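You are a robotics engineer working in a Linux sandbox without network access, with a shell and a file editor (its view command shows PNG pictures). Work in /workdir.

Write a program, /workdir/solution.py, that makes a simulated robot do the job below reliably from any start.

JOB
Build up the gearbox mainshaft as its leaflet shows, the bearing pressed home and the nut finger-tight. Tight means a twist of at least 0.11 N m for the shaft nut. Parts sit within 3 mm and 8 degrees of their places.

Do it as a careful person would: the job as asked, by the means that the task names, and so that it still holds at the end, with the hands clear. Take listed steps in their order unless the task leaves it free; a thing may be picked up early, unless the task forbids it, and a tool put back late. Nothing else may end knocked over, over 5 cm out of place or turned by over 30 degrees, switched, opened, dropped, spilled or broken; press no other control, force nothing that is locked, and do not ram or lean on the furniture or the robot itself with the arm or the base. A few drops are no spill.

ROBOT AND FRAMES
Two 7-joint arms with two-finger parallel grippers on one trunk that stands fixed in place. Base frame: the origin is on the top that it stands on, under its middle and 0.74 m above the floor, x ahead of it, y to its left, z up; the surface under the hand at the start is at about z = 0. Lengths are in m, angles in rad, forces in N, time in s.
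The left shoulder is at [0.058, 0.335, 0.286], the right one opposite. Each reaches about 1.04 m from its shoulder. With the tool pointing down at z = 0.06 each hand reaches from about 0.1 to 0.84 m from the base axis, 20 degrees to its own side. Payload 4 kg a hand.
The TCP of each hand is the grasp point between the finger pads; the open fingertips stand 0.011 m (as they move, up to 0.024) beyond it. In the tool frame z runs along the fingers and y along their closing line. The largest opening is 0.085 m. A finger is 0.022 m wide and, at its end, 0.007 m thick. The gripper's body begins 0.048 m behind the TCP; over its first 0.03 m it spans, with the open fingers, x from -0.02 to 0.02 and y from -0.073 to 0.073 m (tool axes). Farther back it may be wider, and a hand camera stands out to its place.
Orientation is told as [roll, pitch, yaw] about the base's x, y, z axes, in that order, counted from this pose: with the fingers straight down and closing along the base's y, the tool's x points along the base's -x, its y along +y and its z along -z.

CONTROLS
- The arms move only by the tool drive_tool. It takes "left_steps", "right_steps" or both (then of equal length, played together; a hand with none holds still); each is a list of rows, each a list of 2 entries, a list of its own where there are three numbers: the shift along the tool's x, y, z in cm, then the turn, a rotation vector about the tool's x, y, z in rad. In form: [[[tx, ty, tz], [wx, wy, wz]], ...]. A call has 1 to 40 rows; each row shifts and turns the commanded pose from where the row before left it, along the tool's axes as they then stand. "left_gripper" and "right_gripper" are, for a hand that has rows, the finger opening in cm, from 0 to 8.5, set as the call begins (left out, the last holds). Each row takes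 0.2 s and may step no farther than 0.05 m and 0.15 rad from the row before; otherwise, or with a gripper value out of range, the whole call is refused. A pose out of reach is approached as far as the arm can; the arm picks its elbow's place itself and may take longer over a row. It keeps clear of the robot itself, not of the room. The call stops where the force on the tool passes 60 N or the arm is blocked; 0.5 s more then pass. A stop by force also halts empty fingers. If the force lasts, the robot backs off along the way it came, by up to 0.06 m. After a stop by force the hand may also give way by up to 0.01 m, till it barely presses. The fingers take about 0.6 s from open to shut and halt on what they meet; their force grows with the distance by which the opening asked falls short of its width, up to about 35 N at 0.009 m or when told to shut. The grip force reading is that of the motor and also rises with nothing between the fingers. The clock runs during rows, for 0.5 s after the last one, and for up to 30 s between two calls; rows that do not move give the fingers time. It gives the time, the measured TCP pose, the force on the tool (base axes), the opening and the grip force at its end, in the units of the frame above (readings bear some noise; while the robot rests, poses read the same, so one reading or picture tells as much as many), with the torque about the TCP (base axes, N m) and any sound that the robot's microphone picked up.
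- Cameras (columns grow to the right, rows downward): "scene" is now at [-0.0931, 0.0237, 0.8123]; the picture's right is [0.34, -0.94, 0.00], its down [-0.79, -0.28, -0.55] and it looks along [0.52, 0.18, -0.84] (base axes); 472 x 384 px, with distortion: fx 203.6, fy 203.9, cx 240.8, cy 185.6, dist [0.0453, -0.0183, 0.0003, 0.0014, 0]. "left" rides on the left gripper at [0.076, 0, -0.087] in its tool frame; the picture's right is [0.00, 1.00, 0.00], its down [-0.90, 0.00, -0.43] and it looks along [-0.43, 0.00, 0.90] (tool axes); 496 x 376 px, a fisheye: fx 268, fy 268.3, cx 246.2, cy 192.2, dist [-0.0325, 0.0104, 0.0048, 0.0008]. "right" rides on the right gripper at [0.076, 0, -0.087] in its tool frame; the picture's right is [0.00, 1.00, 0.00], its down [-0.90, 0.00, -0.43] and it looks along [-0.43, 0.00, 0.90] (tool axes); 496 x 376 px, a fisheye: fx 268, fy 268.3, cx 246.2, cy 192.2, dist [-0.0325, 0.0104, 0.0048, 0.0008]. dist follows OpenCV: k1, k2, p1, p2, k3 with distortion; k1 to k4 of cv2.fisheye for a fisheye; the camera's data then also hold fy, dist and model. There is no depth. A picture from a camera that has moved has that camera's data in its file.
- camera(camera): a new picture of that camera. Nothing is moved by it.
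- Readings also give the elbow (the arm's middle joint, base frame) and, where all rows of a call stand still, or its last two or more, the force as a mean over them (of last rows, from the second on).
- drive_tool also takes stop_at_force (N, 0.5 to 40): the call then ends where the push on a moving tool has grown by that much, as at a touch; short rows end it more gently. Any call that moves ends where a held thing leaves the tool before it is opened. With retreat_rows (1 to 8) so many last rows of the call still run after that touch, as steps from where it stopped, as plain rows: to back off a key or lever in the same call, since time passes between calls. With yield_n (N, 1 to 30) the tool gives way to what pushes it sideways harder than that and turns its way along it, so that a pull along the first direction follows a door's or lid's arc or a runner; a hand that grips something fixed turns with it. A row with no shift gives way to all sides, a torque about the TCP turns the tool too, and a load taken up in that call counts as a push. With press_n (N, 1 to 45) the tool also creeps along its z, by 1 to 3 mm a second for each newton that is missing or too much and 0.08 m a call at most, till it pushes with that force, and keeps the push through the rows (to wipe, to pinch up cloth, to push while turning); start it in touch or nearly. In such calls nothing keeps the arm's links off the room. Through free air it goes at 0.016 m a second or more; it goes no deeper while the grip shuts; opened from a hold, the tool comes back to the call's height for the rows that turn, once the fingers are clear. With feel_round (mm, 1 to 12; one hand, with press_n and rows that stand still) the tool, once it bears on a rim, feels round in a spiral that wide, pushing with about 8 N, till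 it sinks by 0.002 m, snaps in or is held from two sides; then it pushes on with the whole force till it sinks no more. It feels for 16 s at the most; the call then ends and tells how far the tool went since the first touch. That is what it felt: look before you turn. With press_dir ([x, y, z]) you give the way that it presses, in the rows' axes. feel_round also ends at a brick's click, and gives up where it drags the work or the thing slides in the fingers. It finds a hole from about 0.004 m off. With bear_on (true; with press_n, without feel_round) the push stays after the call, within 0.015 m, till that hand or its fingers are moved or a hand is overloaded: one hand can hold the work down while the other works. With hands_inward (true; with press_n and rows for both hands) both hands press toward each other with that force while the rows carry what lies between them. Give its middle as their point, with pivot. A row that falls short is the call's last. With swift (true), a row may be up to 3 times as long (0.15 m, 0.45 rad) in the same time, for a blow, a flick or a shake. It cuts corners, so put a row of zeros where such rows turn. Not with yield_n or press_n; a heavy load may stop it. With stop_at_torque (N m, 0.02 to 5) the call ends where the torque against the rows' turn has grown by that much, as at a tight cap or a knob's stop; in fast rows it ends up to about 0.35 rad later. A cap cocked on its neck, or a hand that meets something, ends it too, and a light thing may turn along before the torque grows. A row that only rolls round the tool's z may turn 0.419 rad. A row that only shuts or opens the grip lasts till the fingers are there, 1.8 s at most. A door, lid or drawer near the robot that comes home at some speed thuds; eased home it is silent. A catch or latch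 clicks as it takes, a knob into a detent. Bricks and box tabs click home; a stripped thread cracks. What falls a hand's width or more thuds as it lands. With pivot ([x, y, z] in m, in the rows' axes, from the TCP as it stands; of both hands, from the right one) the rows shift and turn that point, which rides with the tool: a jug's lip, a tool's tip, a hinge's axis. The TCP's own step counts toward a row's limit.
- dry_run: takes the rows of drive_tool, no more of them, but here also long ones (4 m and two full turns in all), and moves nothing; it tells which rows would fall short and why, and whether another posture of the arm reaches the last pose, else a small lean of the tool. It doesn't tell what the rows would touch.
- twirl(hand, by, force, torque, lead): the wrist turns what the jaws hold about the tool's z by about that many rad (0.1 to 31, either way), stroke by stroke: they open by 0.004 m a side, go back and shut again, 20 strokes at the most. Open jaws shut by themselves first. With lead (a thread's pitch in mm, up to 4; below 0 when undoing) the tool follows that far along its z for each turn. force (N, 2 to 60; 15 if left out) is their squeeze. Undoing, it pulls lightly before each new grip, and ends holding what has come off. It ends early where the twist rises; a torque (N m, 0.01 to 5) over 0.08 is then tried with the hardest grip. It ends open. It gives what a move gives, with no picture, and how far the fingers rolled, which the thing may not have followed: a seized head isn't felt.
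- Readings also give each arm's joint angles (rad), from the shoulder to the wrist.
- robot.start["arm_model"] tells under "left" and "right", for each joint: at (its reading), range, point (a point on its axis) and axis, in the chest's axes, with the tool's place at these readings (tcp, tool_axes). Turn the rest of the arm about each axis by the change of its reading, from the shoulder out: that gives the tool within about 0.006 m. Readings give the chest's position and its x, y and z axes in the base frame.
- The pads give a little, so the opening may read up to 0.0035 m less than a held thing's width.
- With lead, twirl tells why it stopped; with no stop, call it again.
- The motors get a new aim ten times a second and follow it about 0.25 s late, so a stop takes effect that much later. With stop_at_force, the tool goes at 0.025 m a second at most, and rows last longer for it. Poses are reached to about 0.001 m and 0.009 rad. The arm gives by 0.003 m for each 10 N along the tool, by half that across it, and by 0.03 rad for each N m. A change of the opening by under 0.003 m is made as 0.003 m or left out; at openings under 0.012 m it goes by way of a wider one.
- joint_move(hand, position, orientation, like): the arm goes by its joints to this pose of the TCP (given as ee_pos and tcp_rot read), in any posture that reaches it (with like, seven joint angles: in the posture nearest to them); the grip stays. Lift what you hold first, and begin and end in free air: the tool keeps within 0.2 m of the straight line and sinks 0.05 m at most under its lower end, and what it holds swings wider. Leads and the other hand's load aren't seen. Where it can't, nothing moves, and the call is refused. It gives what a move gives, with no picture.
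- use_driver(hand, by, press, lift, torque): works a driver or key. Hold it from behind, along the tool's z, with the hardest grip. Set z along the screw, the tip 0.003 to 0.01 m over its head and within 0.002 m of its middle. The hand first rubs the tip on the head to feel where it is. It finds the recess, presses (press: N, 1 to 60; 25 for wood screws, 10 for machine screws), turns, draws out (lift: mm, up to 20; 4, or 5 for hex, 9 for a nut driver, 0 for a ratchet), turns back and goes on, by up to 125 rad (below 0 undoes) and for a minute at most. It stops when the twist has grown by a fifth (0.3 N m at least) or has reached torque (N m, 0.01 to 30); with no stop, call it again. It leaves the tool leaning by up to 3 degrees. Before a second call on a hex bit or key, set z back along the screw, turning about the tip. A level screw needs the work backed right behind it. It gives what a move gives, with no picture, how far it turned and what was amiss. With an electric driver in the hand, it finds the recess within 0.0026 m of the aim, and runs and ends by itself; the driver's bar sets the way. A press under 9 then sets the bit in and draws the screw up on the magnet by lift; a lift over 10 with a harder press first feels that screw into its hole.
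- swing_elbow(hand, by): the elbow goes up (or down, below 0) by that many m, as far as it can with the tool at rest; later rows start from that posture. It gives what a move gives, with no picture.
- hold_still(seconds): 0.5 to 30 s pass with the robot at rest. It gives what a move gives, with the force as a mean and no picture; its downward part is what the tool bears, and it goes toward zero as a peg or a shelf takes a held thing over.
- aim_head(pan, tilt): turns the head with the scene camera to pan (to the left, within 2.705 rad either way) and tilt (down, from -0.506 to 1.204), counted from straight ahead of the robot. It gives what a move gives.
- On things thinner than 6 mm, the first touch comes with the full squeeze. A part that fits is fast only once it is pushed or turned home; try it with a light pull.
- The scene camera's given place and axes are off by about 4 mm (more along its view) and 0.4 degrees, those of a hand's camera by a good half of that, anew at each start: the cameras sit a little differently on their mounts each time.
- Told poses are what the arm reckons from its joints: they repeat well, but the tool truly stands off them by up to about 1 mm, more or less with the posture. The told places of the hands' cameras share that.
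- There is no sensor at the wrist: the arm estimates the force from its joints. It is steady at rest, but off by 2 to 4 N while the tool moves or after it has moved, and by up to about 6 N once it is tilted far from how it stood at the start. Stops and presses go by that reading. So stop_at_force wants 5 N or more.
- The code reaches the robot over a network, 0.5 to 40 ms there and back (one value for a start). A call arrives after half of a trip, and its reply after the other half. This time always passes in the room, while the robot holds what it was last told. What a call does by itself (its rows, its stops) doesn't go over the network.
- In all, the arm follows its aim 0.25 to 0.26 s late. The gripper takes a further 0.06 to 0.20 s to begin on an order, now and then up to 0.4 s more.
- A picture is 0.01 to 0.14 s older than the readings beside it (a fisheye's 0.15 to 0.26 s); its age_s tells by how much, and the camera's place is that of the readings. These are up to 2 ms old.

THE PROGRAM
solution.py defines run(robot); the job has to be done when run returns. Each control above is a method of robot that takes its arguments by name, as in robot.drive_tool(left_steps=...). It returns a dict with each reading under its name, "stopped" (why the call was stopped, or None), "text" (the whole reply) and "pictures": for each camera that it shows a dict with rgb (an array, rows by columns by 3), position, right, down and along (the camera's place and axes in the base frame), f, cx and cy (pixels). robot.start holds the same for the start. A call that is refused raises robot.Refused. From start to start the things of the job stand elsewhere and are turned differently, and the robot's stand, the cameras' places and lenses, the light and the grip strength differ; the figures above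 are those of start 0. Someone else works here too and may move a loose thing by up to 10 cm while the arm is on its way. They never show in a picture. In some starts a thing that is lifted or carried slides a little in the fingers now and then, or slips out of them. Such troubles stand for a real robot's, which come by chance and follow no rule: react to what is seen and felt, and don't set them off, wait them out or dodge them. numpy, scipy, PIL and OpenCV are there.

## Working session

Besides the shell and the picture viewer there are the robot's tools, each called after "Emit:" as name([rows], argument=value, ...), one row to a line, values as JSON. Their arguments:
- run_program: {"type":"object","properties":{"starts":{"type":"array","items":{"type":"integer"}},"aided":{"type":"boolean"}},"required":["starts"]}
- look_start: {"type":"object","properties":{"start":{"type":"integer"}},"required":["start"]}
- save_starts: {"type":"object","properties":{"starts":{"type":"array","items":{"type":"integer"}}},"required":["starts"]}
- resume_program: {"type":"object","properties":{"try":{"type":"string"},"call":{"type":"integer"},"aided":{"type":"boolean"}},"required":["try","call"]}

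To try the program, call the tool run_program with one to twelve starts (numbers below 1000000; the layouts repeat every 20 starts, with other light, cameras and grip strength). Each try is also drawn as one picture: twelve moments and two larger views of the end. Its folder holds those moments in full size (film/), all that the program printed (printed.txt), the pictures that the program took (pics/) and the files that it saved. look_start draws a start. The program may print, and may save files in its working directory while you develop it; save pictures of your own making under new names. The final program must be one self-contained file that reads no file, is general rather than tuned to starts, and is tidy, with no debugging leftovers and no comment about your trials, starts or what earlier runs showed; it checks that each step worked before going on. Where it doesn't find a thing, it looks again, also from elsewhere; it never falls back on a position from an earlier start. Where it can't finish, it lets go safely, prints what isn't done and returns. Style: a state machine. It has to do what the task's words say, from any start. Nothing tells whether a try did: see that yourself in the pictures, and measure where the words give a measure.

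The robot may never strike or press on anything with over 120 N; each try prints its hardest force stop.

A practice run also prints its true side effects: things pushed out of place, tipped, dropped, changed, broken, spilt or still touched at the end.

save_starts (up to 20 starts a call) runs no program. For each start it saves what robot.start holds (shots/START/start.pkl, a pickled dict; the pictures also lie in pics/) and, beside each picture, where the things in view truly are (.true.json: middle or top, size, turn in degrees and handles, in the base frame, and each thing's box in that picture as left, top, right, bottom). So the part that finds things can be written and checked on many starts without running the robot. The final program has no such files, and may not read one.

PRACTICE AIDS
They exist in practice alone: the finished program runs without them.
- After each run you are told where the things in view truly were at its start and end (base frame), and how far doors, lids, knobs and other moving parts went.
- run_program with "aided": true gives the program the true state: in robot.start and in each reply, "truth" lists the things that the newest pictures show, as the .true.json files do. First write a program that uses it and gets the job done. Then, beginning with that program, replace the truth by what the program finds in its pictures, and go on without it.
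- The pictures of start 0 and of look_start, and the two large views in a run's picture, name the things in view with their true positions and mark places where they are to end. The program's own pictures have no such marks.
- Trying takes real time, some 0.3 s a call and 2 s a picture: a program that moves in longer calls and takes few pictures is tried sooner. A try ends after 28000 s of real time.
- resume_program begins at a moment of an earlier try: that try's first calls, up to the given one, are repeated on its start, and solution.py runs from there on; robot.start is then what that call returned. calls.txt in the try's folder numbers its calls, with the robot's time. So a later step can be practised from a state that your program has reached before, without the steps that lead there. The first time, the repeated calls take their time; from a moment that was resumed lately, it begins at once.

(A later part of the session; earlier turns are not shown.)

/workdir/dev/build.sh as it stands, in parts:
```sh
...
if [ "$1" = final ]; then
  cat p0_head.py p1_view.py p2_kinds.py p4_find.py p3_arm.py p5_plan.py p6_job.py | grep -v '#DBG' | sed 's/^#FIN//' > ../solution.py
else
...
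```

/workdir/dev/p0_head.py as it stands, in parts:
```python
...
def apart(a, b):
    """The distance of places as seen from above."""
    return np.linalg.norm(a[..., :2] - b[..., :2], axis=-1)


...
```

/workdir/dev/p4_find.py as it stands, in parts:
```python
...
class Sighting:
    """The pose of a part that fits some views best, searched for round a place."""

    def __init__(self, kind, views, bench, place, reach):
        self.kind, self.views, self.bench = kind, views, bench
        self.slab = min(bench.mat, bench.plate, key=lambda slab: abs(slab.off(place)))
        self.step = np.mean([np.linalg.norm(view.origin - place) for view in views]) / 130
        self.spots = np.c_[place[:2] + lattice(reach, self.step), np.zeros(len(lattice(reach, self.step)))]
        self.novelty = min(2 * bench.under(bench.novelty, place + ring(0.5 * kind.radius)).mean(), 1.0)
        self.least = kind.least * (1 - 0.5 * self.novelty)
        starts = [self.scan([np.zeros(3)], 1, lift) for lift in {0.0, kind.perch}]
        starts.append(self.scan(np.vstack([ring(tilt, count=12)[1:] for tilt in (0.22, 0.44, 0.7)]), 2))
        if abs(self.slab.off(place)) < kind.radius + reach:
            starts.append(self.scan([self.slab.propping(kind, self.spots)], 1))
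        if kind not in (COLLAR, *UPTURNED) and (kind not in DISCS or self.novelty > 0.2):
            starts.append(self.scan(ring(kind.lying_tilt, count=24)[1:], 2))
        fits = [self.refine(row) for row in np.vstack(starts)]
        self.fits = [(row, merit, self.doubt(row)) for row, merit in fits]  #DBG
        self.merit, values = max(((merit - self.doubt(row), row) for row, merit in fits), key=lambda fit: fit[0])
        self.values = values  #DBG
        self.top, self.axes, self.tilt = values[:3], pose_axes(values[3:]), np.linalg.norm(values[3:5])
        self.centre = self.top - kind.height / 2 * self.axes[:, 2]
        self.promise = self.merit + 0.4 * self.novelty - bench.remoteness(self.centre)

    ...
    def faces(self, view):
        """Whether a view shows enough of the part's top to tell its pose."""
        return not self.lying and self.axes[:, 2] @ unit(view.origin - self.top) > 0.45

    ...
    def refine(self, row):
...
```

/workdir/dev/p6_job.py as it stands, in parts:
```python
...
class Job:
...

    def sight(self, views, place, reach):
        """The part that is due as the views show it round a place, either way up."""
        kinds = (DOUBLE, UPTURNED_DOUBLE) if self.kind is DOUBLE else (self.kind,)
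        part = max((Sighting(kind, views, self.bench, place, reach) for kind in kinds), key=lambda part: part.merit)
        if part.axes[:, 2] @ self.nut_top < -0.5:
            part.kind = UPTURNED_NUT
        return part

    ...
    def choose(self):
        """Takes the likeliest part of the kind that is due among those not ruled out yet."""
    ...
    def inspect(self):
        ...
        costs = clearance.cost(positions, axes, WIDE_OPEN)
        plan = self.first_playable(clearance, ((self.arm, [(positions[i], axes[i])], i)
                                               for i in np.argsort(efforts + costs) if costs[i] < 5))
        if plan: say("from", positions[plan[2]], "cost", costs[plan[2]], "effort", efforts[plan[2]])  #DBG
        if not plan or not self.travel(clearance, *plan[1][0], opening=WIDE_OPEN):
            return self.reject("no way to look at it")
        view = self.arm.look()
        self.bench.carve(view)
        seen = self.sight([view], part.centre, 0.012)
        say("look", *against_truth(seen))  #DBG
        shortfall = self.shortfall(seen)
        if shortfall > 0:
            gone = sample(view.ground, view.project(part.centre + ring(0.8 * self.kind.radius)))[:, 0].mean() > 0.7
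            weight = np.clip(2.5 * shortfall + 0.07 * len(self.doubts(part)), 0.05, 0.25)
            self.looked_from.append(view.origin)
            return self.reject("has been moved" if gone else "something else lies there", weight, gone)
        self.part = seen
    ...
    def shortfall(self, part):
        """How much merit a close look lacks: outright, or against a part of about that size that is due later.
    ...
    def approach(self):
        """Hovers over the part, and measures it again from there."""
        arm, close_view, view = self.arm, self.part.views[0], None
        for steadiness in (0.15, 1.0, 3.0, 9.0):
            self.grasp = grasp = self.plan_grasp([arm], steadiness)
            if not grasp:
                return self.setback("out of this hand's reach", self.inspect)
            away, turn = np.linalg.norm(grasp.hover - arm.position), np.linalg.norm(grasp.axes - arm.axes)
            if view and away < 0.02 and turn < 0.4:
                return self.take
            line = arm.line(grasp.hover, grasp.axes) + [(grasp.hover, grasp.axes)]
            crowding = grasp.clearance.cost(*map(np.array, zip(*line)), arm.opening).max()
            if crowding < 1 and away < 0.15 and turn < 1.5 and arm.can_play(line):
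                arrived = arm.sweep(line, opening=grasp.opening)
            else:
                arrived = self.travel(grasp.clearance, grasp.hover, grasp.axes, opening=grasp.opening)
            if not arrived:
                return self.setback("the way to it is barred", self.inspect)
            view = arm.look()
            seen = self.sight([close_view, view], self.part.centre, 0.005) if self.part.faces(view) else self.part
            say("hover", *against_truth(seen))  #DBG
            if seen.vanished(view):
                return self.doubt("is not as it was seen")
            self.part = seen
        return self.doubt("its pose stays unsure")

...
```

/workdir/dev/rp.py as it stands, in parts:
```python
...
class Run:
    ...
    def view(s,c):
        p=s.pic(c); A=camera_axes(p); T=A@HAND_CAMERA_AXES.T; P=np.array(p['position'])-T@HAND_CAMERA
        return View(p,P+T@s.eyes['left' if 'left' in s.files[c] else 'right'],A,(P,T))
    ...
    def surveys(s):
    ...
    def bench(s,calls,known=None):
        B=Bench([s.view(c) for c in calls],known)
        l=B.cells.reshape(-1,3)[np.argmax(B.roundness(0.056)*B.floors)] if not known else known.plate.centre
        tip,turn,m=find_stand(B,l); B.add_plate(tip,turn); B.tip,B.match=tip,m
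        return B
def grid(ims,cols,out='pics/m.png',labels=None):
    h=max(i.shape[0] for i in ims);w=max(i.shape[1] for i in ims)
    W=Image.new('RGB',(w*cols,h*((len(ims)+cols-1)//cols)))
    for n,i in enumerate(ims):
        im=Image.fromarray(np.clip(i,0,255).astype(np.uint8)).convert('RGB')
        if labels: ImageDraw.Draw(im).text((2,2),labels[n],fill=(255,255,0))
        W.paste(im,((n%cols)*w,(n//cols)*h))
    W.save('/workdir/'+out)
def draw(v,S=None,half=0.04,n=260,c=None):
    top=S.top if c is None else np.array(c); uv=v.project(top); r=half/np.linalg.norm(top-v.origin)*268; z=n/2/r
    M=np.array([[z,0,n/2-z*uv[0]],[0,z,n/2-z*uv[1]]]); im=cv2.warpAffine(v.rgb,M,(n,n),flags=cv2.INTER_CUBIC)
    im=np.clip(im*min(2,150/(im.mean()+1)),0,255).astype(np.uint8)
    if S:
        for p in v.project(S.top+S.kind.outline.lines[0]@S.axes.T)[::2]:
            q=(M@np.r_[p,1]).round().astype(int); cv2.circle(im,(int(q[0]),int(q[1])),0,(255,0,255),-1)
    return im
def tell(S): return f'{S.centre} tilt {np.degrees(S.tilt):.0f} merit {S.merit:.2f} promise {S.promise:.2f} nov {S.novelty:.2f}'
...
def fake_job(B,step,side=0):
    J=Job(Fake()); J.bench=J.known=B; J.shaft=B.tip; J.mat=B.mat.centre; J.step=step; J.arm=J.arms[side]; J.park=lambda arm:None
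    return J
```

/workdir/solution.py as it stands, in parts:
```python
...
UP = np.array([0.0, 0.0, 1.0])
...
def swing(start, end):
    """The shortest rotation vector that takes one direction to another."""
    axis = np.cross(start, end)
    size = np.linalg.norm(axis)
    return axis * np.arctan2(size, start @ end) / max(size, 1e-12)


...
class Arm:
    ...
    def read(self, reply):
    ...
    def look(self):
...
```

```bash
cd /workdir/dev; export OMP_NUM_THREADS=1; python3 - <<'E'
def sub(f,a,b):
    s=open(f).read(); assert s.count(a)==1,(f,a,s.count(a)); open(f,'w').write(s.replace(a,b))
sub('p4_find.py','''searched for round a place."""

    def __init__(self, kind, views, bench, place, reach):''','''searched for round a place and from a former sighting."""

    def __init__(self, kind, views, bench, place, reach, former=None):''')
sub('p4_find.py','''        fits = [self.refine(row) for row in np.vstack(starts)]''','''        if former and former.kind is kind and former.tilt and not former.lying:
            starts.append(np.r_[former.top, swing(UP, former.axes[:, 2])[:2], 0.0])
        fits = [self.refine(row) for row in np.vstack(starts)]''')
sub('p6_job.py','def sight(self, views, place, reach):','def sight(self, views, place, reach, former=None):')
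sub('p6_job.py','''        part = max((Sighting(kind, views, self.bench, place, reach) for kind in kinds), key=lambda part: part.merit)''',
'''        part = max((Sighting(kind, views, self.bench, place, reach, former) for kind in kinds),
                   key=lambda part: part.merit)''')
sub('p6_job.py','seen = self.sight([view], part.centre, 0.012)','seen = self.sight([view], part.centre, 0.012, part)')
sub('p6_job.py','''            view = arm.look()
            seen = self.sight([close_view, view], self.part.centre, 0.005) if self.part.faces(view) else self.part''',
'''            view, part = arm.look(), self.part
            seen = self.sight([close_view, view], part.centre, 0.005, part) if part.faces(view) else part''')
E
./build.sh final; diff good_052.py ../solution.py; awk 'length>120' ../solution.py | wc -l
cat > r13.py <<'E'
from rp import *
R=Run('054_start345'); SV=R.surveys()
B=R.bench(SV[0]); J=fake_job(B,4); J.choose(); top=J.part
for c in (113,170):
    s=J.sight([R.view(c)],top.centre,0.012,top); print(c,tell(s),'short',round(J.shortfall(s),2))
E
time python3 r13.py
```

```text
1536 ../solution.py
524c524
<     """The pose of a part that fits some views best, searched for round a place."""
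---
>     """The pose of a part that fits some views best, searched for round a place and from a former sighting."""
526c526
<     def __init__(self, kind, views, bench, place, reach):
---
>     def __init__(self, kind, views, bench, place, reach, former=None):
538a539,540
>         if former and former.kind is kind and former.tilt and not former.lying:
>             starts.append(np.r_[former.top, swing(UP, former.axes[:, 2])[:2], 0.0])
1074c1076
<     def sight(self, views, place, reach):
---
>     def sight(self, views, place, reach, former=None):
1077c1079,1080
<         part = max((Sighting(kind, views, self.bench, place, reach) for kind in kinds), key=lambda part: part.merit)
---
>         part = max((Sighting(kind, views, self.bench, place, reach, former) for kind in kinds),
>                    key=lambda part: part.merit)
1146c1149
<         seen = self.sight([view], part.centre, 0.012)
---
>         seen = self.sight([view], part.centre, 0.012, part)
1224,1225c1227,1228
<             view = arm.look()
<             seen = self.sight([close_view, view], self.part.centre, 0.005) if self.part.faces(view) else self.part
---
>             view, part = arm.look(), self.part
>             seen = self.sight([close_view, view], part.centre, 0.005, part) if part.faces(view) else part
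0
113 [0.311 0.592 0.022] tilt 26 merit 0.17 promise 0.17 nov 0.00 short -0.17
170 [0.311 0.592 0.022] tilt 25 merit 0.22 promise 0.22 nov 0.00 short -0.22
real	0m41.320s
user	0m40.809s
sys	0m0.545s
```

Emit:
run_program(starts=[345,346,347,348,349,350,351,352,353,354,355,356])

```text
start 345: the program ran to its end; ended at 998 s after 570 calls; force stops 0; side effects: none; picture: runs/055_start345/film.png
truly, at the start (base frame, m): thrust collar middle [0.262, 0.487, 0.015], turned -112.0 degrees; bronze bush middle [0.343, 0.193, 0.02], turned 116.0 degrees; large golden gear middle [0.139, 0.516, 0.019], turned -94.0 degrees; thrust collar middle [0.36, 0.473, 0.022], turned -90.0 degrees; double sliding gear middle [0.31, 0.594, 0.022], turned 3.0 degrees; thrust collar middle [0.36, 0.127, 0.022], turned -90.0 degrees; bronze bush middle [0.156, 0.051, 0.02], turned -14.0 degrees; black gear middle [0.232, 0.123, 0.019], turned 71.0 degrees; small splined gear middle [0.223, 0.411, 0.019], turned 77.0 degrees; thrust collar middle [0.315, 0.067, 0.015], turned -84.0 degrees; seal sleeve middle [0.493, 0.009, 0.005], turned -159.0 degrees; ball bearing middle [0.373, 0.379, 0.018], turned -130.0 degrees; shaft nut middle [0.153, 0.372, 0.018], turned -27.0 degrees; burnt armature middle [0.34, -0.054, 0.06], turned -90.0 degrees; new armature middle [0.34, -0.126, 0.06], turned -90.0 degrees; armature stand middle [0.34, -0.09, 0.015], turned -90.0 degrees
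truly, at the end (base frame, m): large golden gear middle [0.268, 0.302, 0.071], turned -139.0 degrees; double sliding gear middle [0.27, 0.301, 0.102], turned -35.0 degrees; thrust collar middle [0.269, 0.301, 0.157], turned 150.0 degrees; black gear middle [0.271, 0.301, 0.132], turned 135.0 degrees; small splined gear middle [0.269, 0.301, 0.147], turned 143.0 degrees; thrust collar middle [0.269, 0.301, 0.082], turned -169.0 degrees; seal sleeve middle [0.269, 0.301, 0.178], turned -83.0 degrees; ball bearing middle [0.269, 0.301, 0.167], turned -115.0 degrees; shaft nut middle [0.269, 0.301, 0.188], turned -61.0 degrees; starter motor leaflet middle [0.559, -0.285, 0.133], turned -90.0 degrees; new armature middle [0.34, -0.126, 0.06], turned -90.0 degrees; starter case middle [0.255, -0.285, 0.071], turned -90.0 degrees; cam carrier middle [0.255, 0.74, 0.009], turned -90.0 degrees; burnt armature middle [0.34, -0.054, 0.06], turned -90.0 degrees; cam carrier middle [0.255, 0.688, 0.009], turned -90.0 degrees; cylinder head leaflet middle [0.559, 0.88, 0.133], turned -90.0 degrees
seal sleeve: something else lies there
The mainshaft is built up.

start 346: the program ran to its end; ended at 989 s after 538 calls; force stops 0; side effects: none; picture: runs/055_start346/film.png
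truly, at the start (base frame, m): thrust collar middle [0.35, 0.409, 0.015], turned -83.0 degrees; bronze bush middle [0.332, 0.508, 0.008], turned 6.0 degrees; large golden gear middle [0.328, 0.338, 0.019], turned 159.0 degrees; thrust collar middle [0.41, 0.373, 0.022], turned -90.0 degrees; double sliding gear middle [0.387, 0.085, 0.029], turned -91.0 degrees; thrust collar middle [0.356, 0.004, 0.015], turned -54.0 degrees; bronze bush middle [0.469, 0.06, 0.008], turned -156.0 degrees; black gear middle [0.149, 0.153, 0.015], turned 153.0 degrees; small splined gear middle [0.151, 0.022, 0.014], turned 30.0 degrees; thrust collar middle [0.41, -0.035, 0.022], turned -90.0 degrees; seal sleeve middle [0.475, 0.347, 0.005], turned -50.0 degrees; ball bearing middle [0.189, 0.289, 0.018], turned -149.0 degrees; shaft nut middle [0.252, 0.022, 0.018], turned -83.0 degrees; burnt armature middle [0.39, -0.154, 0.06], turned -90.0 degrees; spark plug middle [0.437, 0.542, 0.048], turned -90.0 degrees; gearbox mainshaft middle [0.315, 0.2, 0.104], turned -90.0 degrees
truly, at the end (base frame, m): large golden gear middle [0.314, 0.199, 0.071], turned 163.0 degrees; thrust collar middle [0.315, 0.2, 0.082], turned -90.0 degrees; double sliding gear middle [0.315, 0.2, 0.102], turned -32.0 degrees; black gear middle [0.315, 0.2, 0.132], turned 104.0 degrees; small splined gear middle [0.315, 0.2, 0.147], turned 149.0 degrees; thrust collar middle [0.315, 0.2, 0.157], turned 14.0 degrees; seal sleeve middle [0.315, 0.2, 0.178], turned -66.0 degrees; ball bearing middle [0.315, 0.2, 0.167], turned -150.0 degrees; shaft nut middle [0.315, 0.2, 0.188], turned -60.0 degrees; starter case middle [0.305, -0.385, 0.071], turned -90.0 degrees; starter motor leaflet middle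 [0.609, -0.385, 0.133], turned -90.0 degrees; new armature middle [0.39, -0.226, 0.06], turned -90.0 degrees; cam carrier middle [0.305, 0.64, 0.009], turned -90.0 degrees; blue inlet camshaft middle [0.402, 0.985, 0.034], turned -90.0 degrees; burnt armature middle [0.39, -0.154, 0.06], turned -90.0 degrees; cam carrier middle [0.305, 0.588, 0.009], turned -90.0 degrees
The mainshaft is built up.

start 347: the program ran to its end; ended at 957 s after 533 calls; force stops 0; side effects: none; picture: runs/055_start347/film.png
truly, at the start (base frame, m): thrust collar middle [0.341, 0.234, 0.015], turned -116.0 degrees; bronze bush middle [0.147, 0.108, 0.013], turned -91.0 degrees; large golden gear middle [0.14, 0.174, 0.014], turned -129.0 degrees; thrust collar middle [0.308, 0.175, 0.015], turned -69.0 degrees; double sliding gear middle [0.33, -0.082, 0.029], turned -180.0 degrees; thrust collar middle [0.412, -0.068, 0.015], turned -92.0 degrees; bronze bush middle [0.482, -0.218, 0.008], turned 54.0 degrees; black gear middle [0.341, -0.17, 0.019], turned -96.0 degrees; small splined gear middle [0.222, -0.18, 0.019], turned 43.0 degrees; thrust collar middle [0.41, -0.185, 0.022], turned -90.0 degrees; seal sleeve middle [0.228, -0.114, 0.017], turned 118.0 degrees; ball bearing middle [0.21, -0.038, 0.018], turned -7.0 degrees; shaft nut middle [0.328, -0.28, 0.006], turned 80.0 degrees; burnt armature middle [0.39, -0.304, 0.06], turned -90.0 degrees; mainshaft leaflet middle [0.606, 0.117, 0.133], turned -86.0 degrees; new armature middle [0.39, -0.376, 0.06], turned -90.0 degrees
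truly, at the end (base frame, m): thrust collar middle [0.315, 0.05, 0.061], turned -171.0 degrees; bronze bush middle [0.316, 0.05, 0.132], turned -17.0 degrees; large golden gear middle [0.316, 0.05, 0.071], turned 80.0 degrees; thrust collar middle [0.315, 0.05, 0.082], turned -78.0 degrees; double sliding gear middle [0.315, 0.05, 0.102], turned -91.0 degrees; thrust collar middle [0.315, 0.05, 0.122], turned 179.0 degrees; bronze bush middle [0.315, 0.05, 0.071], turned 110.0 degrees; black gear middle [0.315, 0.05, 0.132], turned -90.0 degrees; small splined gear middle [0.315, 0.05, 0.147], turned -150.0 degrees; thrust collar middle [0.315, 0.051, 0.157], turned -105.0 degrees; ball bearing middle [0.315, 0.05, 0.167], turned 9.0 degrees; shaft nut middle [0.315, 0.05, 0.188], turned 59.0 degrees; starter case middle [0.305, -0.535, 0.071], turned -90.0 degrees; new armature middle [0.39, -0.376, 0.06], turned -90.0 degrees; cam carrier middle [0.305, 0.49, 0.009], turned -90.0 degrees; brush plate middle [0.245, -0.405, 0.006], turned -90.0 degrees
bronze bush: something else lies there
The mainshaft is built up.

start 348: the program ran to its end; ended at 1254 s after 697 calls; force stops 0; side effects: none; picture: runs/055_start348/film.png
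truly, at the start (base frame, m): thrust collar middle [0.268, 0.113, 0.015], turned -130.0 degrees; bronze bush middle [0.116, -0.024, 0.02], turned 49.0 degrees; large golden gear middle [0.08, 0.167, 0.007], turned -108.0 degrees; thrust collar middle [0.313, 0.208, 0.015], turned -58.0 degrees; double sliding gear middle [0.173, 0.182, 0.029], turned 168.0 degrees; thrust collar middle [0.299, -0.218, 0.015], turned -81.0 degrees; bronze bush middle [0.435, 0.131, 0.008], turned 88.0 degrees; black gear middle [0.289, -0.146, 0.019], turned -116.0 degrees; small splined gear middle [0.183, -0.118, 0.019], turned 75.0 degrees; thrust collar middle [0.36, -0.235, 0.022], turned -90.0 degrees; seal sleeve middle [0.388, -0.048, 0.017], turned 156.0 degrees; ball bearing middle [0.274, 0.275, 0.016], turned -174.0 degrees; shaft nut middle [0.192, -0.185, 0.018], turned -100.0 degrees; spark plug middle [0.387, 0.342, 0.048], turned -90.0 degrees; mainshaft leaflet middle [0.562, -0.028, 0.133], turned -90.0 degrees; dowel pin middle [0.387, 0.38, 0.021], turned -90.0 degrees
truly, at the end (base frame, m): large golden gear middle [0.266, -0.001, 0.071], turned -166.0 degrees; double sliding gear middle [0.265, 0.0, 0.102], turned -149.0 degrees; black gear middle [0.264, 0.0, 0.132], turned -120.0 degrees; small splined gear middle [0.265, 0.0, 0.147], turned 30.0 degrees; seal sleeve middle [0.265, 0.0, 0.178], turned 80.0 degrees; ball bearing middle [0.265, 0.0, 0.167], turned 66.0 degrees; shaft nut middle [0.265, 0.0, 0.188], turned -59.0 degrees; starter case middle [0.255, -0.585, 0.071], turned -90.0 degrees; new armature middle [0.34, -0.426, 0.06], turned -90.0 degrees; starter motor leaflet middle [0.559, -0.585, 0.133], turned -90.0 degrees; cylinder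 head leaflet middle [0.559, 0.58, 0.133], turned -90.0 degrees; cam carrier middle [0.255, 0.44, 0.009], turned -90.0 degrees; burnt armature middle [0.34, -0.354, 0.06], turned -90.0 degrees; brush plate middle [0.195, -0.455, 0.006], turned -90.0 degrees; dowel pin middle [0.387, 0.418, 0.021], turned -90.0 degrees; cam carrier middle [0.255, 0.388, 0.009], turned -90.0 degrees
large golden gear: slipped out of the fingers
double sliding gear: slipped out of the fingers
The mainshaft is built up.

start 349: the program ran to its end; ended at 1324 s after 688 calls; force stops 0; side effects: none; picture: runs/055_start349/film.png
truly, at the start (base frame, m): thrust collar middle [0.36, 0.485, 0.022], turned -90.0 degrees; bronze bush middle [0.116, 0.142, 0.02], turned 73.0 degrees; large golden gear middle [0.444, 0.519, 0.007], turned -109.0 degrees; thrust collar middle [0.294, 0.344, 0.015], turned -66.0 degrees; double sliding gear middle [0.149, 0.235, 0.029], turned -157.0 degrees; thrust collar middle [0.296, 0.017, 0.015], turned -88.0 degrees; bronze bush middle [0.096, 0.082, 0.008], turned 110.0 degrees; black gear middle [0.283, 0.13, 0.019], turned 133.0 degrees; small splined gear middle [0.19, 0.105, 0.019], turned 165.0 degrees; thrust collar middle [0.362, 0.103, 0.019], turned -92.0 degrees; seal sleeve middle [0.358, 0.293, 0.017], turned -44.0 degrees; ball bearing middle [0.193, 0.443, 0.018], turned 140.0 degrees; shaft nut middle [0.267, 0.438, 0.018], turned -35.0 degrees; spark plug middle [0.387, 0.592, 0.048], turned -90.0 degrees; burnt armature middle [0.34, -0.104, 0.06], turned -90.0 degrees; dowel pin middle [0.387, 0.63, 0.021], turned -90.0 degrees
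truly, at the end (base frame, m): thrust collar middle [0.265, 0.25, 0.082], turned -73.0 degrees; large golden gear middle [0.265, 0.25, 0.071], turned 120.0 degrees; double sliding gear middle [0.265, 0.25, 0.102], turned -151.0 degrees; thrust collar middle [0.265, 0.25, 0.157], turned -88.0 degrees; black gear middle [0.265, 0.25, 0.132], turned 136.0 degrees; small splined gear middle [0.265, 0.25, 0.147], turned 88.0 degrees; seal sleeve middle [0.265, 0.25, 0.178], turned -44.0 degrees; ball bearing middle [0.265, 0.25, 0.167], turned -15.0 degrees; shaft nut middle [0.265, 0.25, 0.188], turned -121.0 degrees; starter motor leaflet middle [0.559, -0.335, 0.133], turned -90.0 degrees; new armature middle [0.34, -0.176, 0.06], turned -90.0 degrees; starter case middle [0.255, -0.335, 0.071], turned -90.0 degrees; blue inlet camshaft middle [0.352, 1.035, 0.034], turned -90.0 degrees; cam carrier middle [0.255, 0.69, 0.009], turned -90.0 degrees; cylinder head leaflet middle [0.559, 0.83, 0.133], turned -90.0 degrees; burnt armature middle [0.34, -0.104, 0.06], turned -90.0 degrees
thrust collar: the grip is not as wide as the part
thrust collar: has been moved
double sliding gear: something else lies there
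double sliding gear: something else lies there
black gear: slipped out of the fingers
The mainshaft is built up.

start 350: the program ran to its end; ended at 988 s after 534 calls; force stops 0; side effects: none; picture: runs/055_start350/film.png
truly, at the start (base frame, m): thrust collar middle [0.46, 0.485, 0.022], turned -90.0 degrees; bronze bush middle [0.298, 0.341, 0.02], turned -78.0 degrees; large golden gear middle [0.346, 0.403, 0.019], turned -6.0 degrees; thrust collar middle [0.418, 0.423, 0.015], turned -89.0 degrees; double sliding gear middle [0.518, 0.445, 0.02], turned -96.0 degrees; thrust collar middle [0.375, 0.055, 0.015], turned -64.0 degrees; bronze bush middle [0.432, 0.349, 0.02], turned -37.0 degrees; black gear middle [0.521, -0.055, 0.007], turned 5.0 degrees; small splined gear middle [0.527, 0.106, 0.007], turned 10.0 degrees; thrust collar middle [0.46, 0.015, 0.022], turned -90.0 degrees; seal sleeve middle [0.14, 0.315, 0.005], turned 4.0 degrees; ball bearing middle [0.527, 0.284, 0.006], turned -104.0 degrees; shaft nut middle [0.349, 0.113, 0.018], turned -55.0 degrees; burnt armature middle [0.44, -0.104, 0.06], turned -90.0 degrees; new armature middle [0.44, -0.176, 0.06], turned -90.0 degrees; end cover middle [0.295, -0.11, 0.014], turned -90.0 degrees
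truly, at the end (base frame, m): large golden gear middle [0.365, 0.249, 0.071], turned -8.0 degrees; thrust collar middle [0.365, 0.25, 0.082], turned -149.0 degrees; double sliding gear middle [0.365, 0.25, 0.102], turned 150.0 degrees; black gear middle [0.366, 0.25, 0.132], turned -44.0 degrees; small splined gear middle [0.365, 0.25, 0.147], turned 90.0 degrees; thrust collar middle [0.365, 0.25, 0.157], turned -90.0 degrees; seal sleeve middle [0.365, 0.25, 0.178], turned -25.0 degrees; ball bearing middle [0.365, 0.25, 0.167], turned -15.0 degrees; shaft nut middle [0.365, 0.25, 0.188], turned -59.0 degrees; starter case middle [0.355, -0.335, 0.071], turned -90.0 degrees; new armature middle [0.44, -0.176, 0.06], turned -90.0 degrees; starter motor leaflet middle [0.659, -0.335, 0.133], turned -90.0 degrees; burnt armature middle [0.44, -0.104, 0.06], turned -90.0 degrees; cam carrier middle [0.355, 0.69, 0.009], turned -90.0 degrees; brush plate middle [0.295, -0.205, 0.006], turned -90.0 degrees; blue inlet camshaft middle [0.452, 1.035, 0.034], turned -90.0 degrees
seal sleeve: something else lies there
The mainshaft is built up.

start 351: the program ran to its end; ended at 1009 s after 575 calls; force stops 0; side effects: none; picture: runs/055_start351/film.png
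truly, at the start (base frame, m): thrust collar middle [0.317, 0.472, 0.015], turned -99.0 degrees; bronze bush middle [0.145, 0.19, 0.008], turned 67.0 degrees; large golden gear middle [0.305, 0.559, 0.013], turned -84.0 degrees; thrust collar middle [0.41, 0.423, 0.022], turned -90.0 degrees; double sliding gear middle [0.268, 0.095, 0.029], turned -12.0 degrees; thrust collar middle [0.361, 0.029, 0.015], turned -84.0 degrees; bronze bush middle [0.28, 0.031, 0.02], turned 52.0 degrees; black gear middle [0.411, 0.15, 0.019], turned -103.0 degrees; small splined gear middle [0.211, 0.224, 0.019], turned 71.0 degrees; thrust collar middle [0.41, 0.016, 0.022], turned -88.0 degrees; seal sleeve middle [0.283, 0.366, 0.017], turned 114.0 degrees; ball bearing middle [0.36, 0.365, 0.018], turned 94.0 degrees; shaft nut middle [0.086, 0.247, 0.006], turned -144.0 degrees; spark plug middle [0.437, 0.592, 0.048], turned -90.0 degrees; dowel pin middle [0.437, 0.63, 0.021], turned -90.0 degrees; dowel pin middle [0.437, 0.668, 0.021], turned -90.0 degrees
truly, at the end (base frame, m): large golden gear middle [0.316, 0.25, 0.071], turned -86.0 degrees; thrust collar middle [0.315, 0.25, 0.082], turned -89.0 degrees; double sliding gear middle [0.315, 0.25, 0.102], turned -29.0 degrees; black gear middle [0.315, 0.25, 0.132], turned 136.0 degrees; small splined gear middle [0.315, 0.25, 0.147], turned -29.0 degrees; thrust collar middle [0.315, 0.25, 0.157], turned -90.0 degrees; seal sleeve middle [0.315, 0.25, 0.178], turned 112.0 degrees; ball bearing middle [0.315, 0.25, 0.167], turned 95.0 degrees; shaft nut middle [0.315, 0.25, 0.188], turned 120.0 degrees; starter case middle [0.305, -0.335, 0.071], turned -90.0 degrees; starter motor leaflet middle [0.609, -0.335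, 0.133], turned -90.0 degrees; new armature middle [0.39, -0.176, 0.06], turned -90.0 degrees; cam carrier middle [0.305, 0.69, 0.009], turned -90.0 degrees; burnt armature middle [0.39, -0.104, 0.06], turned -90.0 degrees; blue inlet camshaft middle [0.402, 1.035, 0.034], turned -90.0 degrees; cam carrier middle [0.305, 0.638, 0.009], turned -90.0 degrees
The mainshaft is built up.

start 352: the program ran to its end; ended at 1210 s after 634 calls; force stops 0; side effects: none; picture: runs/055_start352/film.png
truly, at the start (base frame, m): thrust collar middle [0.346, 0.478, 0.015], turned -69.0 degrees; bronze bush middle [0.404, 0.159, 0.02], turned 8.0 degrees; large golden gear middle [0.51, 0.232, 0.015], turned 141.0 degrees; thrust collar middle [0.46, 0.423, 0.022], turned -90.0 degrees; double sliding gear middle [0.277, 0.395, 0.029], turned 119.0 degrees; thrust collar middle [0.46, 0.077, 0.022], turned -90.0 degrees; bronze bush middle [0.201, 0.242, 0.013], turned 35.0 degrees; black gear middle [0.53, -0.017, 0.007], turned 170.0 degrees; small splined gear middle [0.266, 0.293, 0.019], turned 46.0 degrees; thrust collar middle [0.423, 0.015, 0.015], turned -91.0 degrees; seal sleeve middle [0.455, 0.139, 0.017], turned 54.0 degrees; ball bearing middle [0.377, 0.365, 0.018], turned 18.0 degrees; shaft nut middle [0.26, 0.205, 0.018], turned 59.0 degrees; burnt armature middle [0.44, -0.104, 0.06], turned -90.0 degrees; spark plug middle [0.487, 0.592, 0.048], turned -90.0 degrees; new armature middle [0.44, -0.176, 0.06], turned -90.0 degrees
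truly, at the end (base frame, m): large golden gear middle [0.365, 0.251, 0.071], turned -110.0 degrees; thrust collar middle [0.365, 0.25, 0.157], turned -105.0 degrees; double sliding gear middle [0.365, 0.25, 0.102], turned -30.0 degrees; thrust collar middle [0.365, 0.25, 0.082], turned -90.0 degrees; black gear middle [0.366, 0.25, 0.132], turned 148.0 degrees; small splined gear middle [0.365, 0.25, 0.147], turned -90.0 degrees; seal sleeve middle [0.365, 0.25, 0.178], turned 101.0 degrees; ball bearing middle [0.365, 0.25, 0.167], turned 16.0 degrees; shaft nut middle [0.365, 0.25, 0.188], turned -60.0 degrees; starter case middle [0.355, -0.335, 0.071], turned -90.0 degrees; new armature middle [0.44, -0.176, 0.06], turned -90.0 degrees; starter motor leaflet middle [0.659, -0.335, 0.133], turned -90.0 degrees; cam carrier middle [0.355, 0.69, 0.009], turned -90.0 degrees; burnt armature middle [0.44, -0.104, 0.06], turned -90.0 degrees; brush plate middle [0.295, -0.205, 0.006], turned -90.0 degrees; blue inlet camshaft middle [0.452, 1.035, 0.034], turned -90.0 degrees
large golden gear: something else lies there
double sliding gear: slipped out of the fingers
double sliding gear: something else lies there
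thrust collar: something else lies there
thrust collar: something else lies there
The mainshaft is built up.

start 353: the program ran to its end; ended at 1042 s after 584 calls; force stops 0; side effects: none; picture: runs/055_start353/film.png
truly, at the start (base frame, m): thrust collar middle [0.343, 0.455, 0.015], turned -86.0 degrees; bronze bush middle [0.205, 0.265, 0.02], turned -150.0 degrees; large golden gear middle [0.344, 0.358, 0.019], turned 108.0 degrees; thrust collar middle [0.41, 0.423, 0.022], turned -90.0 degrees; double sliding gear middle [0.436, 0.197, 0.029], turned 134.0 degrees; thrust collar middle [0.355, 0.015, 0.015], turned -82.0 degrees; bronze bush middle [0.258, 0.395, 0.02], turned 20.0 degrees; black gear middle [0.476, -0.028, 0.007], turned 49.0 degrees; small splined gear middle [0.244, 0.052, 0.019], turned 98.0 degrees; thrust collar middle [0.312, 0.075, 0.015], turned -82.0 degrees; seal sleeve middle [0.209, 0.176, 0.017], turned -69.0 degrees; ball bearing middle [0.149, 0.126, 0.012], turned 111.0 degrees; shaft nut middle [0.279, 0.128, 0.018], turned 6.0 degrees; spark plug middle [0.437, 0.592, 0.048], turned -90.0 degrees; burnt armature middle [0.39, -0.104, 0.06], turned -90.0 degrees; carrier nut middle [0.36, 0.58, 0.006], turned -90.0 degrees
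truly, at the end (base frame, m): large golden gear middle [0.314, 0.251, 0.071], turned 107.0 degrees; double sliding gear middle [0.315, 0.25, 0.102], turned 90.0 degrees; thrust collar middle [0.315, 0.25, 0.157], turned -38.0 degrees; black gear middle [0.316, 0.249, 0.132], turned 30.0 degrees; small splined gear middle [0.315, 0.25, 0.147], turned 90.0 degrees; thrust collar middle [0.315, 0.251, 0.082], turned -74.0 degrees; seal sleeve middle [0.315, 0.25, 0.178], turned -100.0 degrees; ball bearing middle [0.315, 0.25, 0.167], turned -105.0 degrees; shaft nut middle [0.315, 0.25, 0.188], turned -60.0 degrees; starter case middle [0.305, -0.335, 0.071], turned -90.0 degrees; starter motor leaflet middle [0.609, -0.335, 0.133], turned -90.0 degrees; new armature middle [0.39, -0.176, 0.06], turned -90.0 degrees; cam carrier middle [0.305, 0.69, 0.009], turned -90.0 degrees; blue inlet camshaft middle [0.402, 1.035, 0.034], turned -90.0 degrees; burnt armature middle [0.39, -0.104, 0.06], turned -90.0 degrees; cam carrier middle [0.305, 0.638, 0.009], turned -90.0 degrees
ball bearing: slipped out of the fingers
shaft nut: something else lies there
The mainshaft is built up.

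start 354: the program ran to its end; ended at 1064 s after 580 calls; force stops 0; side effects: none; picture: runs/055_start354/film.png
truly, at the start (base frame, m): thrust collar middle [0.36, 0.485, 0.022], turned -87.0 degrees; bronze bush middle [0.224, 0.415, 0.02], turned 180.0 degrees; large golden gear middle [0.291, 0.435, 0.019], turned -8.0 degrees; thrust collar middle [0.333, 0.352, 0.015], turned -56.0 degrees; double sliding gear middle [0.272, 0.088, 0.029], turned 67.0 degrees; thrust collar middle [0.353, 0.143, 0.015], turned -103.0 degrees; bronze bush middle [0.376, 0.222, 0.02], turned 129.0 degrees; black gear middle [0.121, 0.242, 0.019], turned 70.0 degrees; small splined gear middle [0.082, 0.045, 0.007], turned -4.0 degrees; thrust collar middle [0.36, 0.015, 0.022], turned -90.0 degrees; seal sleeve middle [0.42, 0.309, 0.005], turned 122.0 degrees; ball bearing middle [0.204, 0.347, 0.018], turned 92.0 degrees; shaft nut middle [0.148, 0.08, 0.018], turned -107.0 degrees; spark plug middle [0.387, 0.592, 0.048], turned -90.0 degrees; burnt armature middle [0.34, -0.104, 0.06], turned -90.0 degrees; dowel pin middle [0.387, 0.63, 0.021], turned -90.0 degrees
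truly, at the end (base frame, m): large golden gear middle [0.265, 0.251, 0.071], turned 34.0 degrees; double sliding gear middle [0.265, 0.25, 0.102], turned 150.0 degrees; thrust collar middle [0.265, 0.25, 0.082], turned -57.0 degrees; black gear middle [0.266, 0.25, 0.132], turned -45.0 degrees; small splined gear middle [0.265, 0.25, 0.147], turned -29.0 degrees; thrust collar middle [0.265, 0.251, 0.157], turned -135.0 degrees; seal sleeve middle [0.265, 0.25, 0.178], turned -147.0 degrees; ball bearing middle [0.265, 0.25, 0.167], turned 18.0 degrees; shaft nut middle [0.265, 0.25, 0.188], turned 180.0 degrees; starter motor leaflet middle [0.559, -0.335, 0.133], turned -90.0 degrees; new armature middle [0.34, -0.176, 0.06], turned -90.0 degrees; starter case middle [0.255, -0.335, 0.071], turned -90.0 degrees; blue inlet camshaft middle [0.352, 1.035, 0.034], turned -90.0 degrees; cylinder head leaflet middle [0.559, 0.83, 0.133], turned -90.0 degrees; cam carrier middle [0.255, 0.69, 0.009], turned -90.0 degrees; burnt armature middle [0.34, -0.104, 0.06], turned -90.0 degrees
black gear: slipped out of the fingers
small splined gear: something else lies there
The mainshaft is built up.

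start 355: the program ran to its end; ended at 985 s after 572 calls; force stops 0; side effects: none; picture: runs/055_start355/film.png
truly, at the start (base frame, m): thrust collar middle [0.356, 0.608, 0.015], turned -94.0 degrees; bronze bush middle [0.15, 0.604, 0.008], turned -135.0 degrees; large golden gear middle [0.197, 0.708, 0.007], turned 23.0 degrees; thrust collar middle [0.371, 0.553, 0.015], turned -56.0 degrees; double sliding gear middle [0.146, 0.454, 0.022], turned 71.0 degrees; thrust collar middle [0.359, 0.251, 0.015], turned -99.0 degrees; bronze bush middle [0.35, 0.306, 0.02], turned -120.0 degrees; black gear middle [0.421, 0.417, 0.019], turned -31.0 degrees; small splined gear middle [0.465, 0.135, 0.007], turned 26.0 degrees; thrust collar middle [0.356, 0.187, 0.015], turned -84.0 degrees; seal sleeve middle [0.479, 0.238, 0.005], turned 94.0 degrees; ball bearing middle [0.295, 0.571, 0.018], turned 81.0 degrees; shaft nut middle [0.266, 0.313, 0.018], turned 44.0 degrees; burnt armature middle [0.39, 0.046, 0.06], turned -90.0 degrees; new armature middle [0.39, -0.026, 0.06], turned -90.0 degrees; spark plug middle [0.437, 0.742, 0.048], turned -90.0 degrees
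truly, at the end (base frame, m): large golden gear middle [0.316, 0.399, 0.071], turned -20.0 degrees; double sliding gear middle [0.315, 0.4, 0.102], turned 91.0 degrees; thrust collar middle [0.315, 0.4, 0.082], turned -114.0 degrees; black gear middle [0.316, 0.399, 0.132], turned -64.0 degrees; small splined gear middle [0.315, 0.4, 0.147], turned 30.0 degrees; seal sleeve middle [0.315, 0.4, 0.178], turned -55.0 degrees; ball bearing middle [0.315, 0.4, 0.167], turned 105.0 degrees; shaft nut middle [0.315, 0.4, 0.188], turned 0.0 degrees; new armature middle [0.39, -0.026, 0.06], turned -90.0 degrees; starter case middle [0.305, -0.185, 0.071], turned -90.0 degrees; cam carrier middle [0.305, 0.84, 0.009], turned -90.0 degrees; cam carrier middle [0.305, 0.788, 0.009], turned -90.0 degrees; carrier nut middle [0.19, 0.78, 0.006], turned -90.0 degrees; burnt armature middle [0.39, 0.046, 0.06], turned -90.0 degrees; starter motor leaflet middle [0.609, -0.185, 0.133], turned -90.0 degrees; carrier nut middle [0.214, 0.747, 0.006], turned -80.0 degrees
double sliding gear: something else lies there
ball bearing: does not go on
The mainshaft is built up.

start 356: the program ran to its end; ended at 1011 s after 570 calls; force stops 0; side effects: none; picture: runs/055_start356/film.png
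truly, at the start (base frame, m): thrust collar middle [0.36, 0.485, 0.022], turned -90.0 degrees; bronze bush middle [0.173, 0.292, 0.02], turned -109.0 degrees; large golden gear middle [0.131, 0.45, 0.019], turned 145.0 degrees; thrust collar middle [0.3, 0.378, 0.015], turned -85.0 degrees; double sliding gear middle [0.256, 0.461, 0.029], turned 99.0 degrees; thrust collar middle [0.309, 0.13, 0.015], turned -120.0 degrees; bronze bush middle [0.408, -0.02, 0.008], turned 125.0 degrees; black gear middle [0.279, 0.045, 0.019], turned -173.0 degrees; small splined gear middle [0.168, 0.139, 0.019], turned -50.0 degrees; thrust collar middle [0.36, 0.015, 0.022], turned -90.0 degrees; seal sleeve middle [0.178, -0.017, 0.017], turned 148.0 degrees; ball bearing middle [0.362, 0.326, 0.018], turned -100.0 degrees; shaft nut middle [0.158, 0.049, 0.018], turned -86.0 degrees; burnt armature middle [0.34, -0.104, 0.06], turned -90.0 degrees; spark plug middle [0.387, 0.592, 0.048], turned -90.0 degrees; gearbox mainshaft middle [0.265, 0.25, 0.104], turned -90.0 degrees
truly, at the end (base frame, m): large golden gear middle [0.265, 0.249, 0.071], turned 32.0 degrees; double sliding gear middle [0.265, 0.25, 0.102], turned 91.0 degrees; thrust collar middle [0.265, 0.25, 0.082], turned 178.0 degrees; black gear middle [0.265, 0.251, 0.132], turned -164.0 degrees; small splined gear middle [0.265, 0.25, 0.147], turned -90.0 degrees; thrust collar middle [0.265, 0.25, 0.157], turned -150.0 degrees; seal sleeve middle [0.265, 0.25, 0.178], turned -152.0 degrees; ball bearing middle [0.265, 0.25, 0.167], turned -54.0 degrees; shaft nut middle [0.265, 0.25, 0.188], turned -60.0 degrees; starter motor leaflet middle [0.559, -0.335, 0.133], turned -90.0 degrees; new armature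 middle [0.34, -0.176, 0.06], turned -90.0 degrees; starter case middle [0.255, -0.335, 0.071], turned -90.0 degrees; cam carrier middle [0.255, 0.69, 0.009], turned -90.0 degrees; cylinder head leaflet middle [0.559, 0.83, 0.133], turned -90.0 degrees; blue inlet camshaft middle [0.352, 1.035, 0.034], turned -90.0 degrees; burnt armature middle [0.34, -0.104, 0.06], turned -90.0 degrees
The mainshaft is built up.
```

View /workdir/runs/055_start347/film.png

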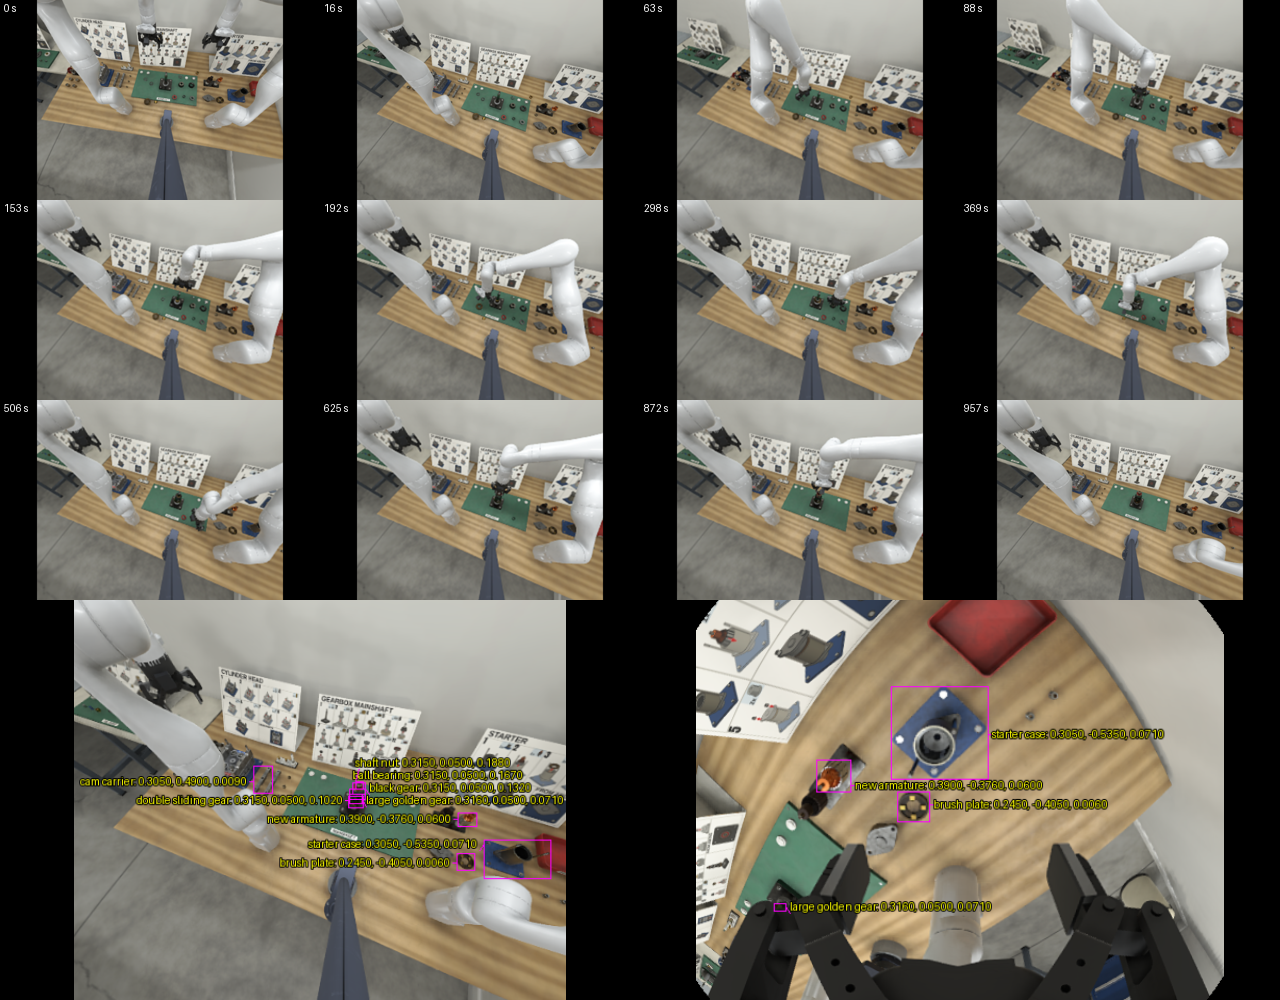

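View /workdir/runs/055_start348/film.png

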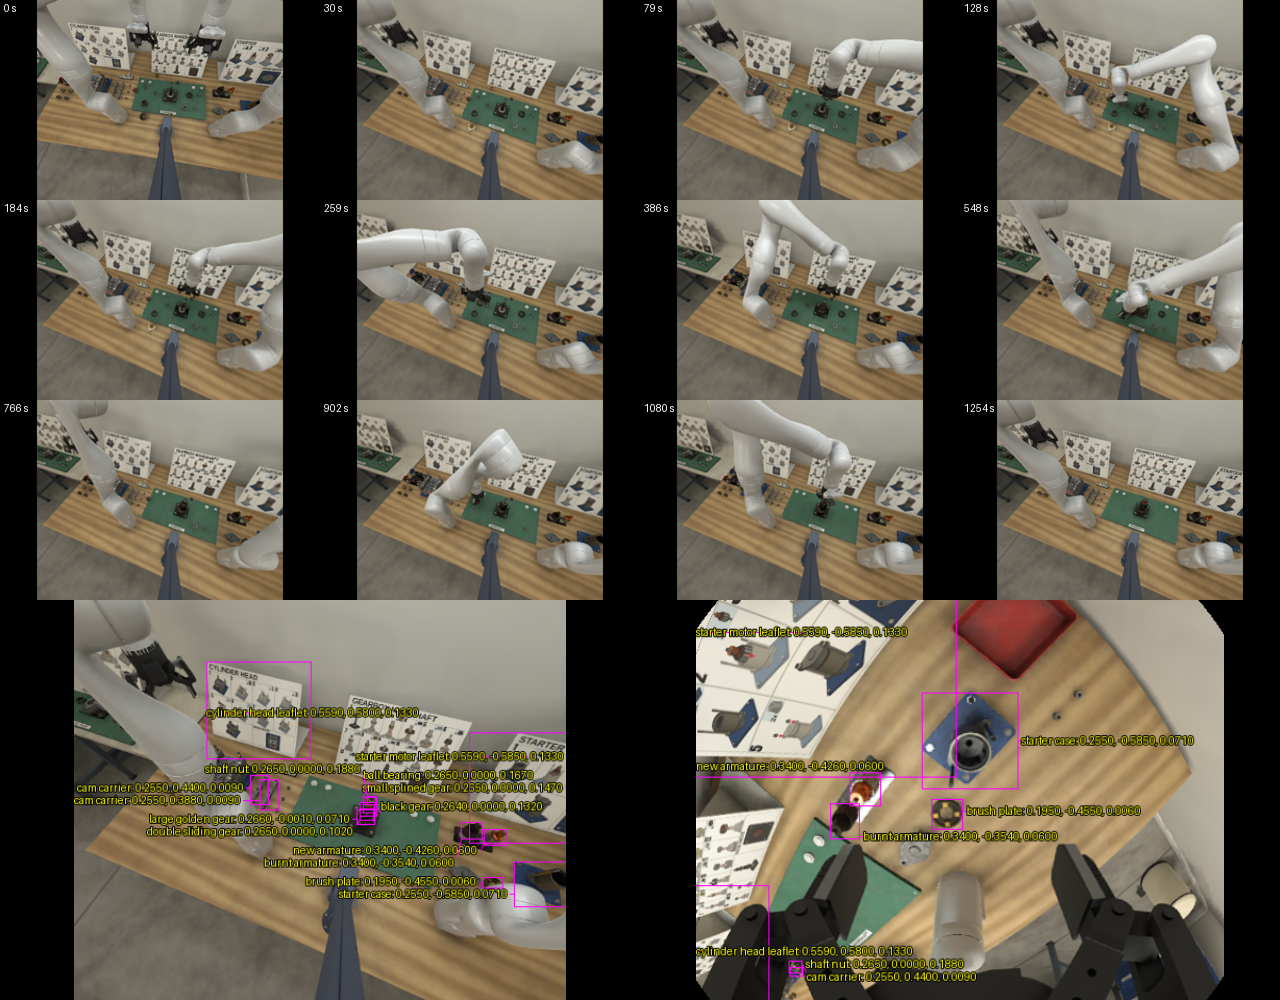

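```bash
cd /workdir; cp solution.py dev/good_055.py; cmp solution.py runs/055_start356/solution.py && echo "same as tested"; ls runs/055_start347/film; ls runs/055_start347/pics | grep png | tail -6; tail -22 runs/055_start347/calls.txt | cut -c1-220
```

```text
same as tested
00_0s.png
01_16s.png
02_63s.png
03_88s.png
04_153s.png
05_192s.png
06_298s.png
07_369s.png
08_506s.png
09_625s.png
10_872s.png
11_957s.png
533_right.png
539_right.png
543_right.png
554_right.png
556_right.png
580_right.png
512 713.1 s camera
513 714.7 s drive_tool
514 715.8 s drive_tool
515 717.2 s drive_tool
516 726.3 s drive_tool
517 783.0 s twirl
518 783.9 s drive_tool
519 827.4 s twirl
520 828.3 s drive_tool
521 872.3 s twirl
522 873.2 s drive_tool
523 916.6 s twirl
524 917.5 s drive_tool
525 932.3 s twirl
526 933.2 s drive_tool
527 944.2 s twirl
528 945.1 s drive_tool
529 946.0 s drive_tool
530 946.1 s dry_run
531 951.9 s drive_tool
532 951.9 s camera
533 956.9 s drive_tool
```

```bash
cd /workdir/dev; export OMP_NUM_THREADS=1; cat > r14.py <<'E'
from rp import *
ims=[];lab=[]
for run,xy,zs in (('055_start347',(0.315,0.05),(0.18,)),('055_start348',(0.265,0.0),None)):
    R=Run(run); picks=[]
    for c in R.calls:
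        v=R.view(c); P,T=v.tool
        if abs(apart(P,np.array(xy))-0.07)<0.004 and T[2,2]<-0.99 and abs(apart(v.origin,np.array(xy))-0.146)<0.02:
            picks.append((c,v,P[2]-0.06))
    print(run,[(c,round(z,3)) for c,_,z in picks])
    if zs: picks=picks[-3:]
    else: picks=[p for p in picks if min(abs(p[2]-t) for t in (0.064,0.085,0.125,0.160))<0.002]+picks[-1:]
    for c,v,z in picks:
        ims.append(draw(v,None,0.04,300,c=(*xy,z-0.005))); lab.append(f'{run[-3:]} call {c} top {z:.3f}')
grid(ims,4,labels=lab)
E
python3 r14.py
```

```text
055_start347 [(54, np.float64(0.064)), (85, np.float64(0.08)), (141, np.float64(0.078)), (171, np.float64(0.085)), (201, np.float64(0.119)), (231, np.float64(0.125)), (313, np.float64(0.141)), (343, np.float64(0.14)), (395, np.float64(0.154)), (426, np.float64(0.161)), (461, np.float64(0.168)), (490, np.float64(0.184)), (532, np.float64(0.196))]
055_start348 [(53, np.float64(0.065)), (105, np.float64(0.08)), (198, np.float64(0.079)), (228, np.float64(0.086)), (357, np.float64(0.12)), (387, np.float64(0.126)), (439, np.float64(0.141)), (469, np.float64(0.14)), (501, np.float64(0.154)), (532, np.float64(0.161)), (602, np.float64(0.172)), (630, np.float64(0.183)), (696, np.float64(0.195))]
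```

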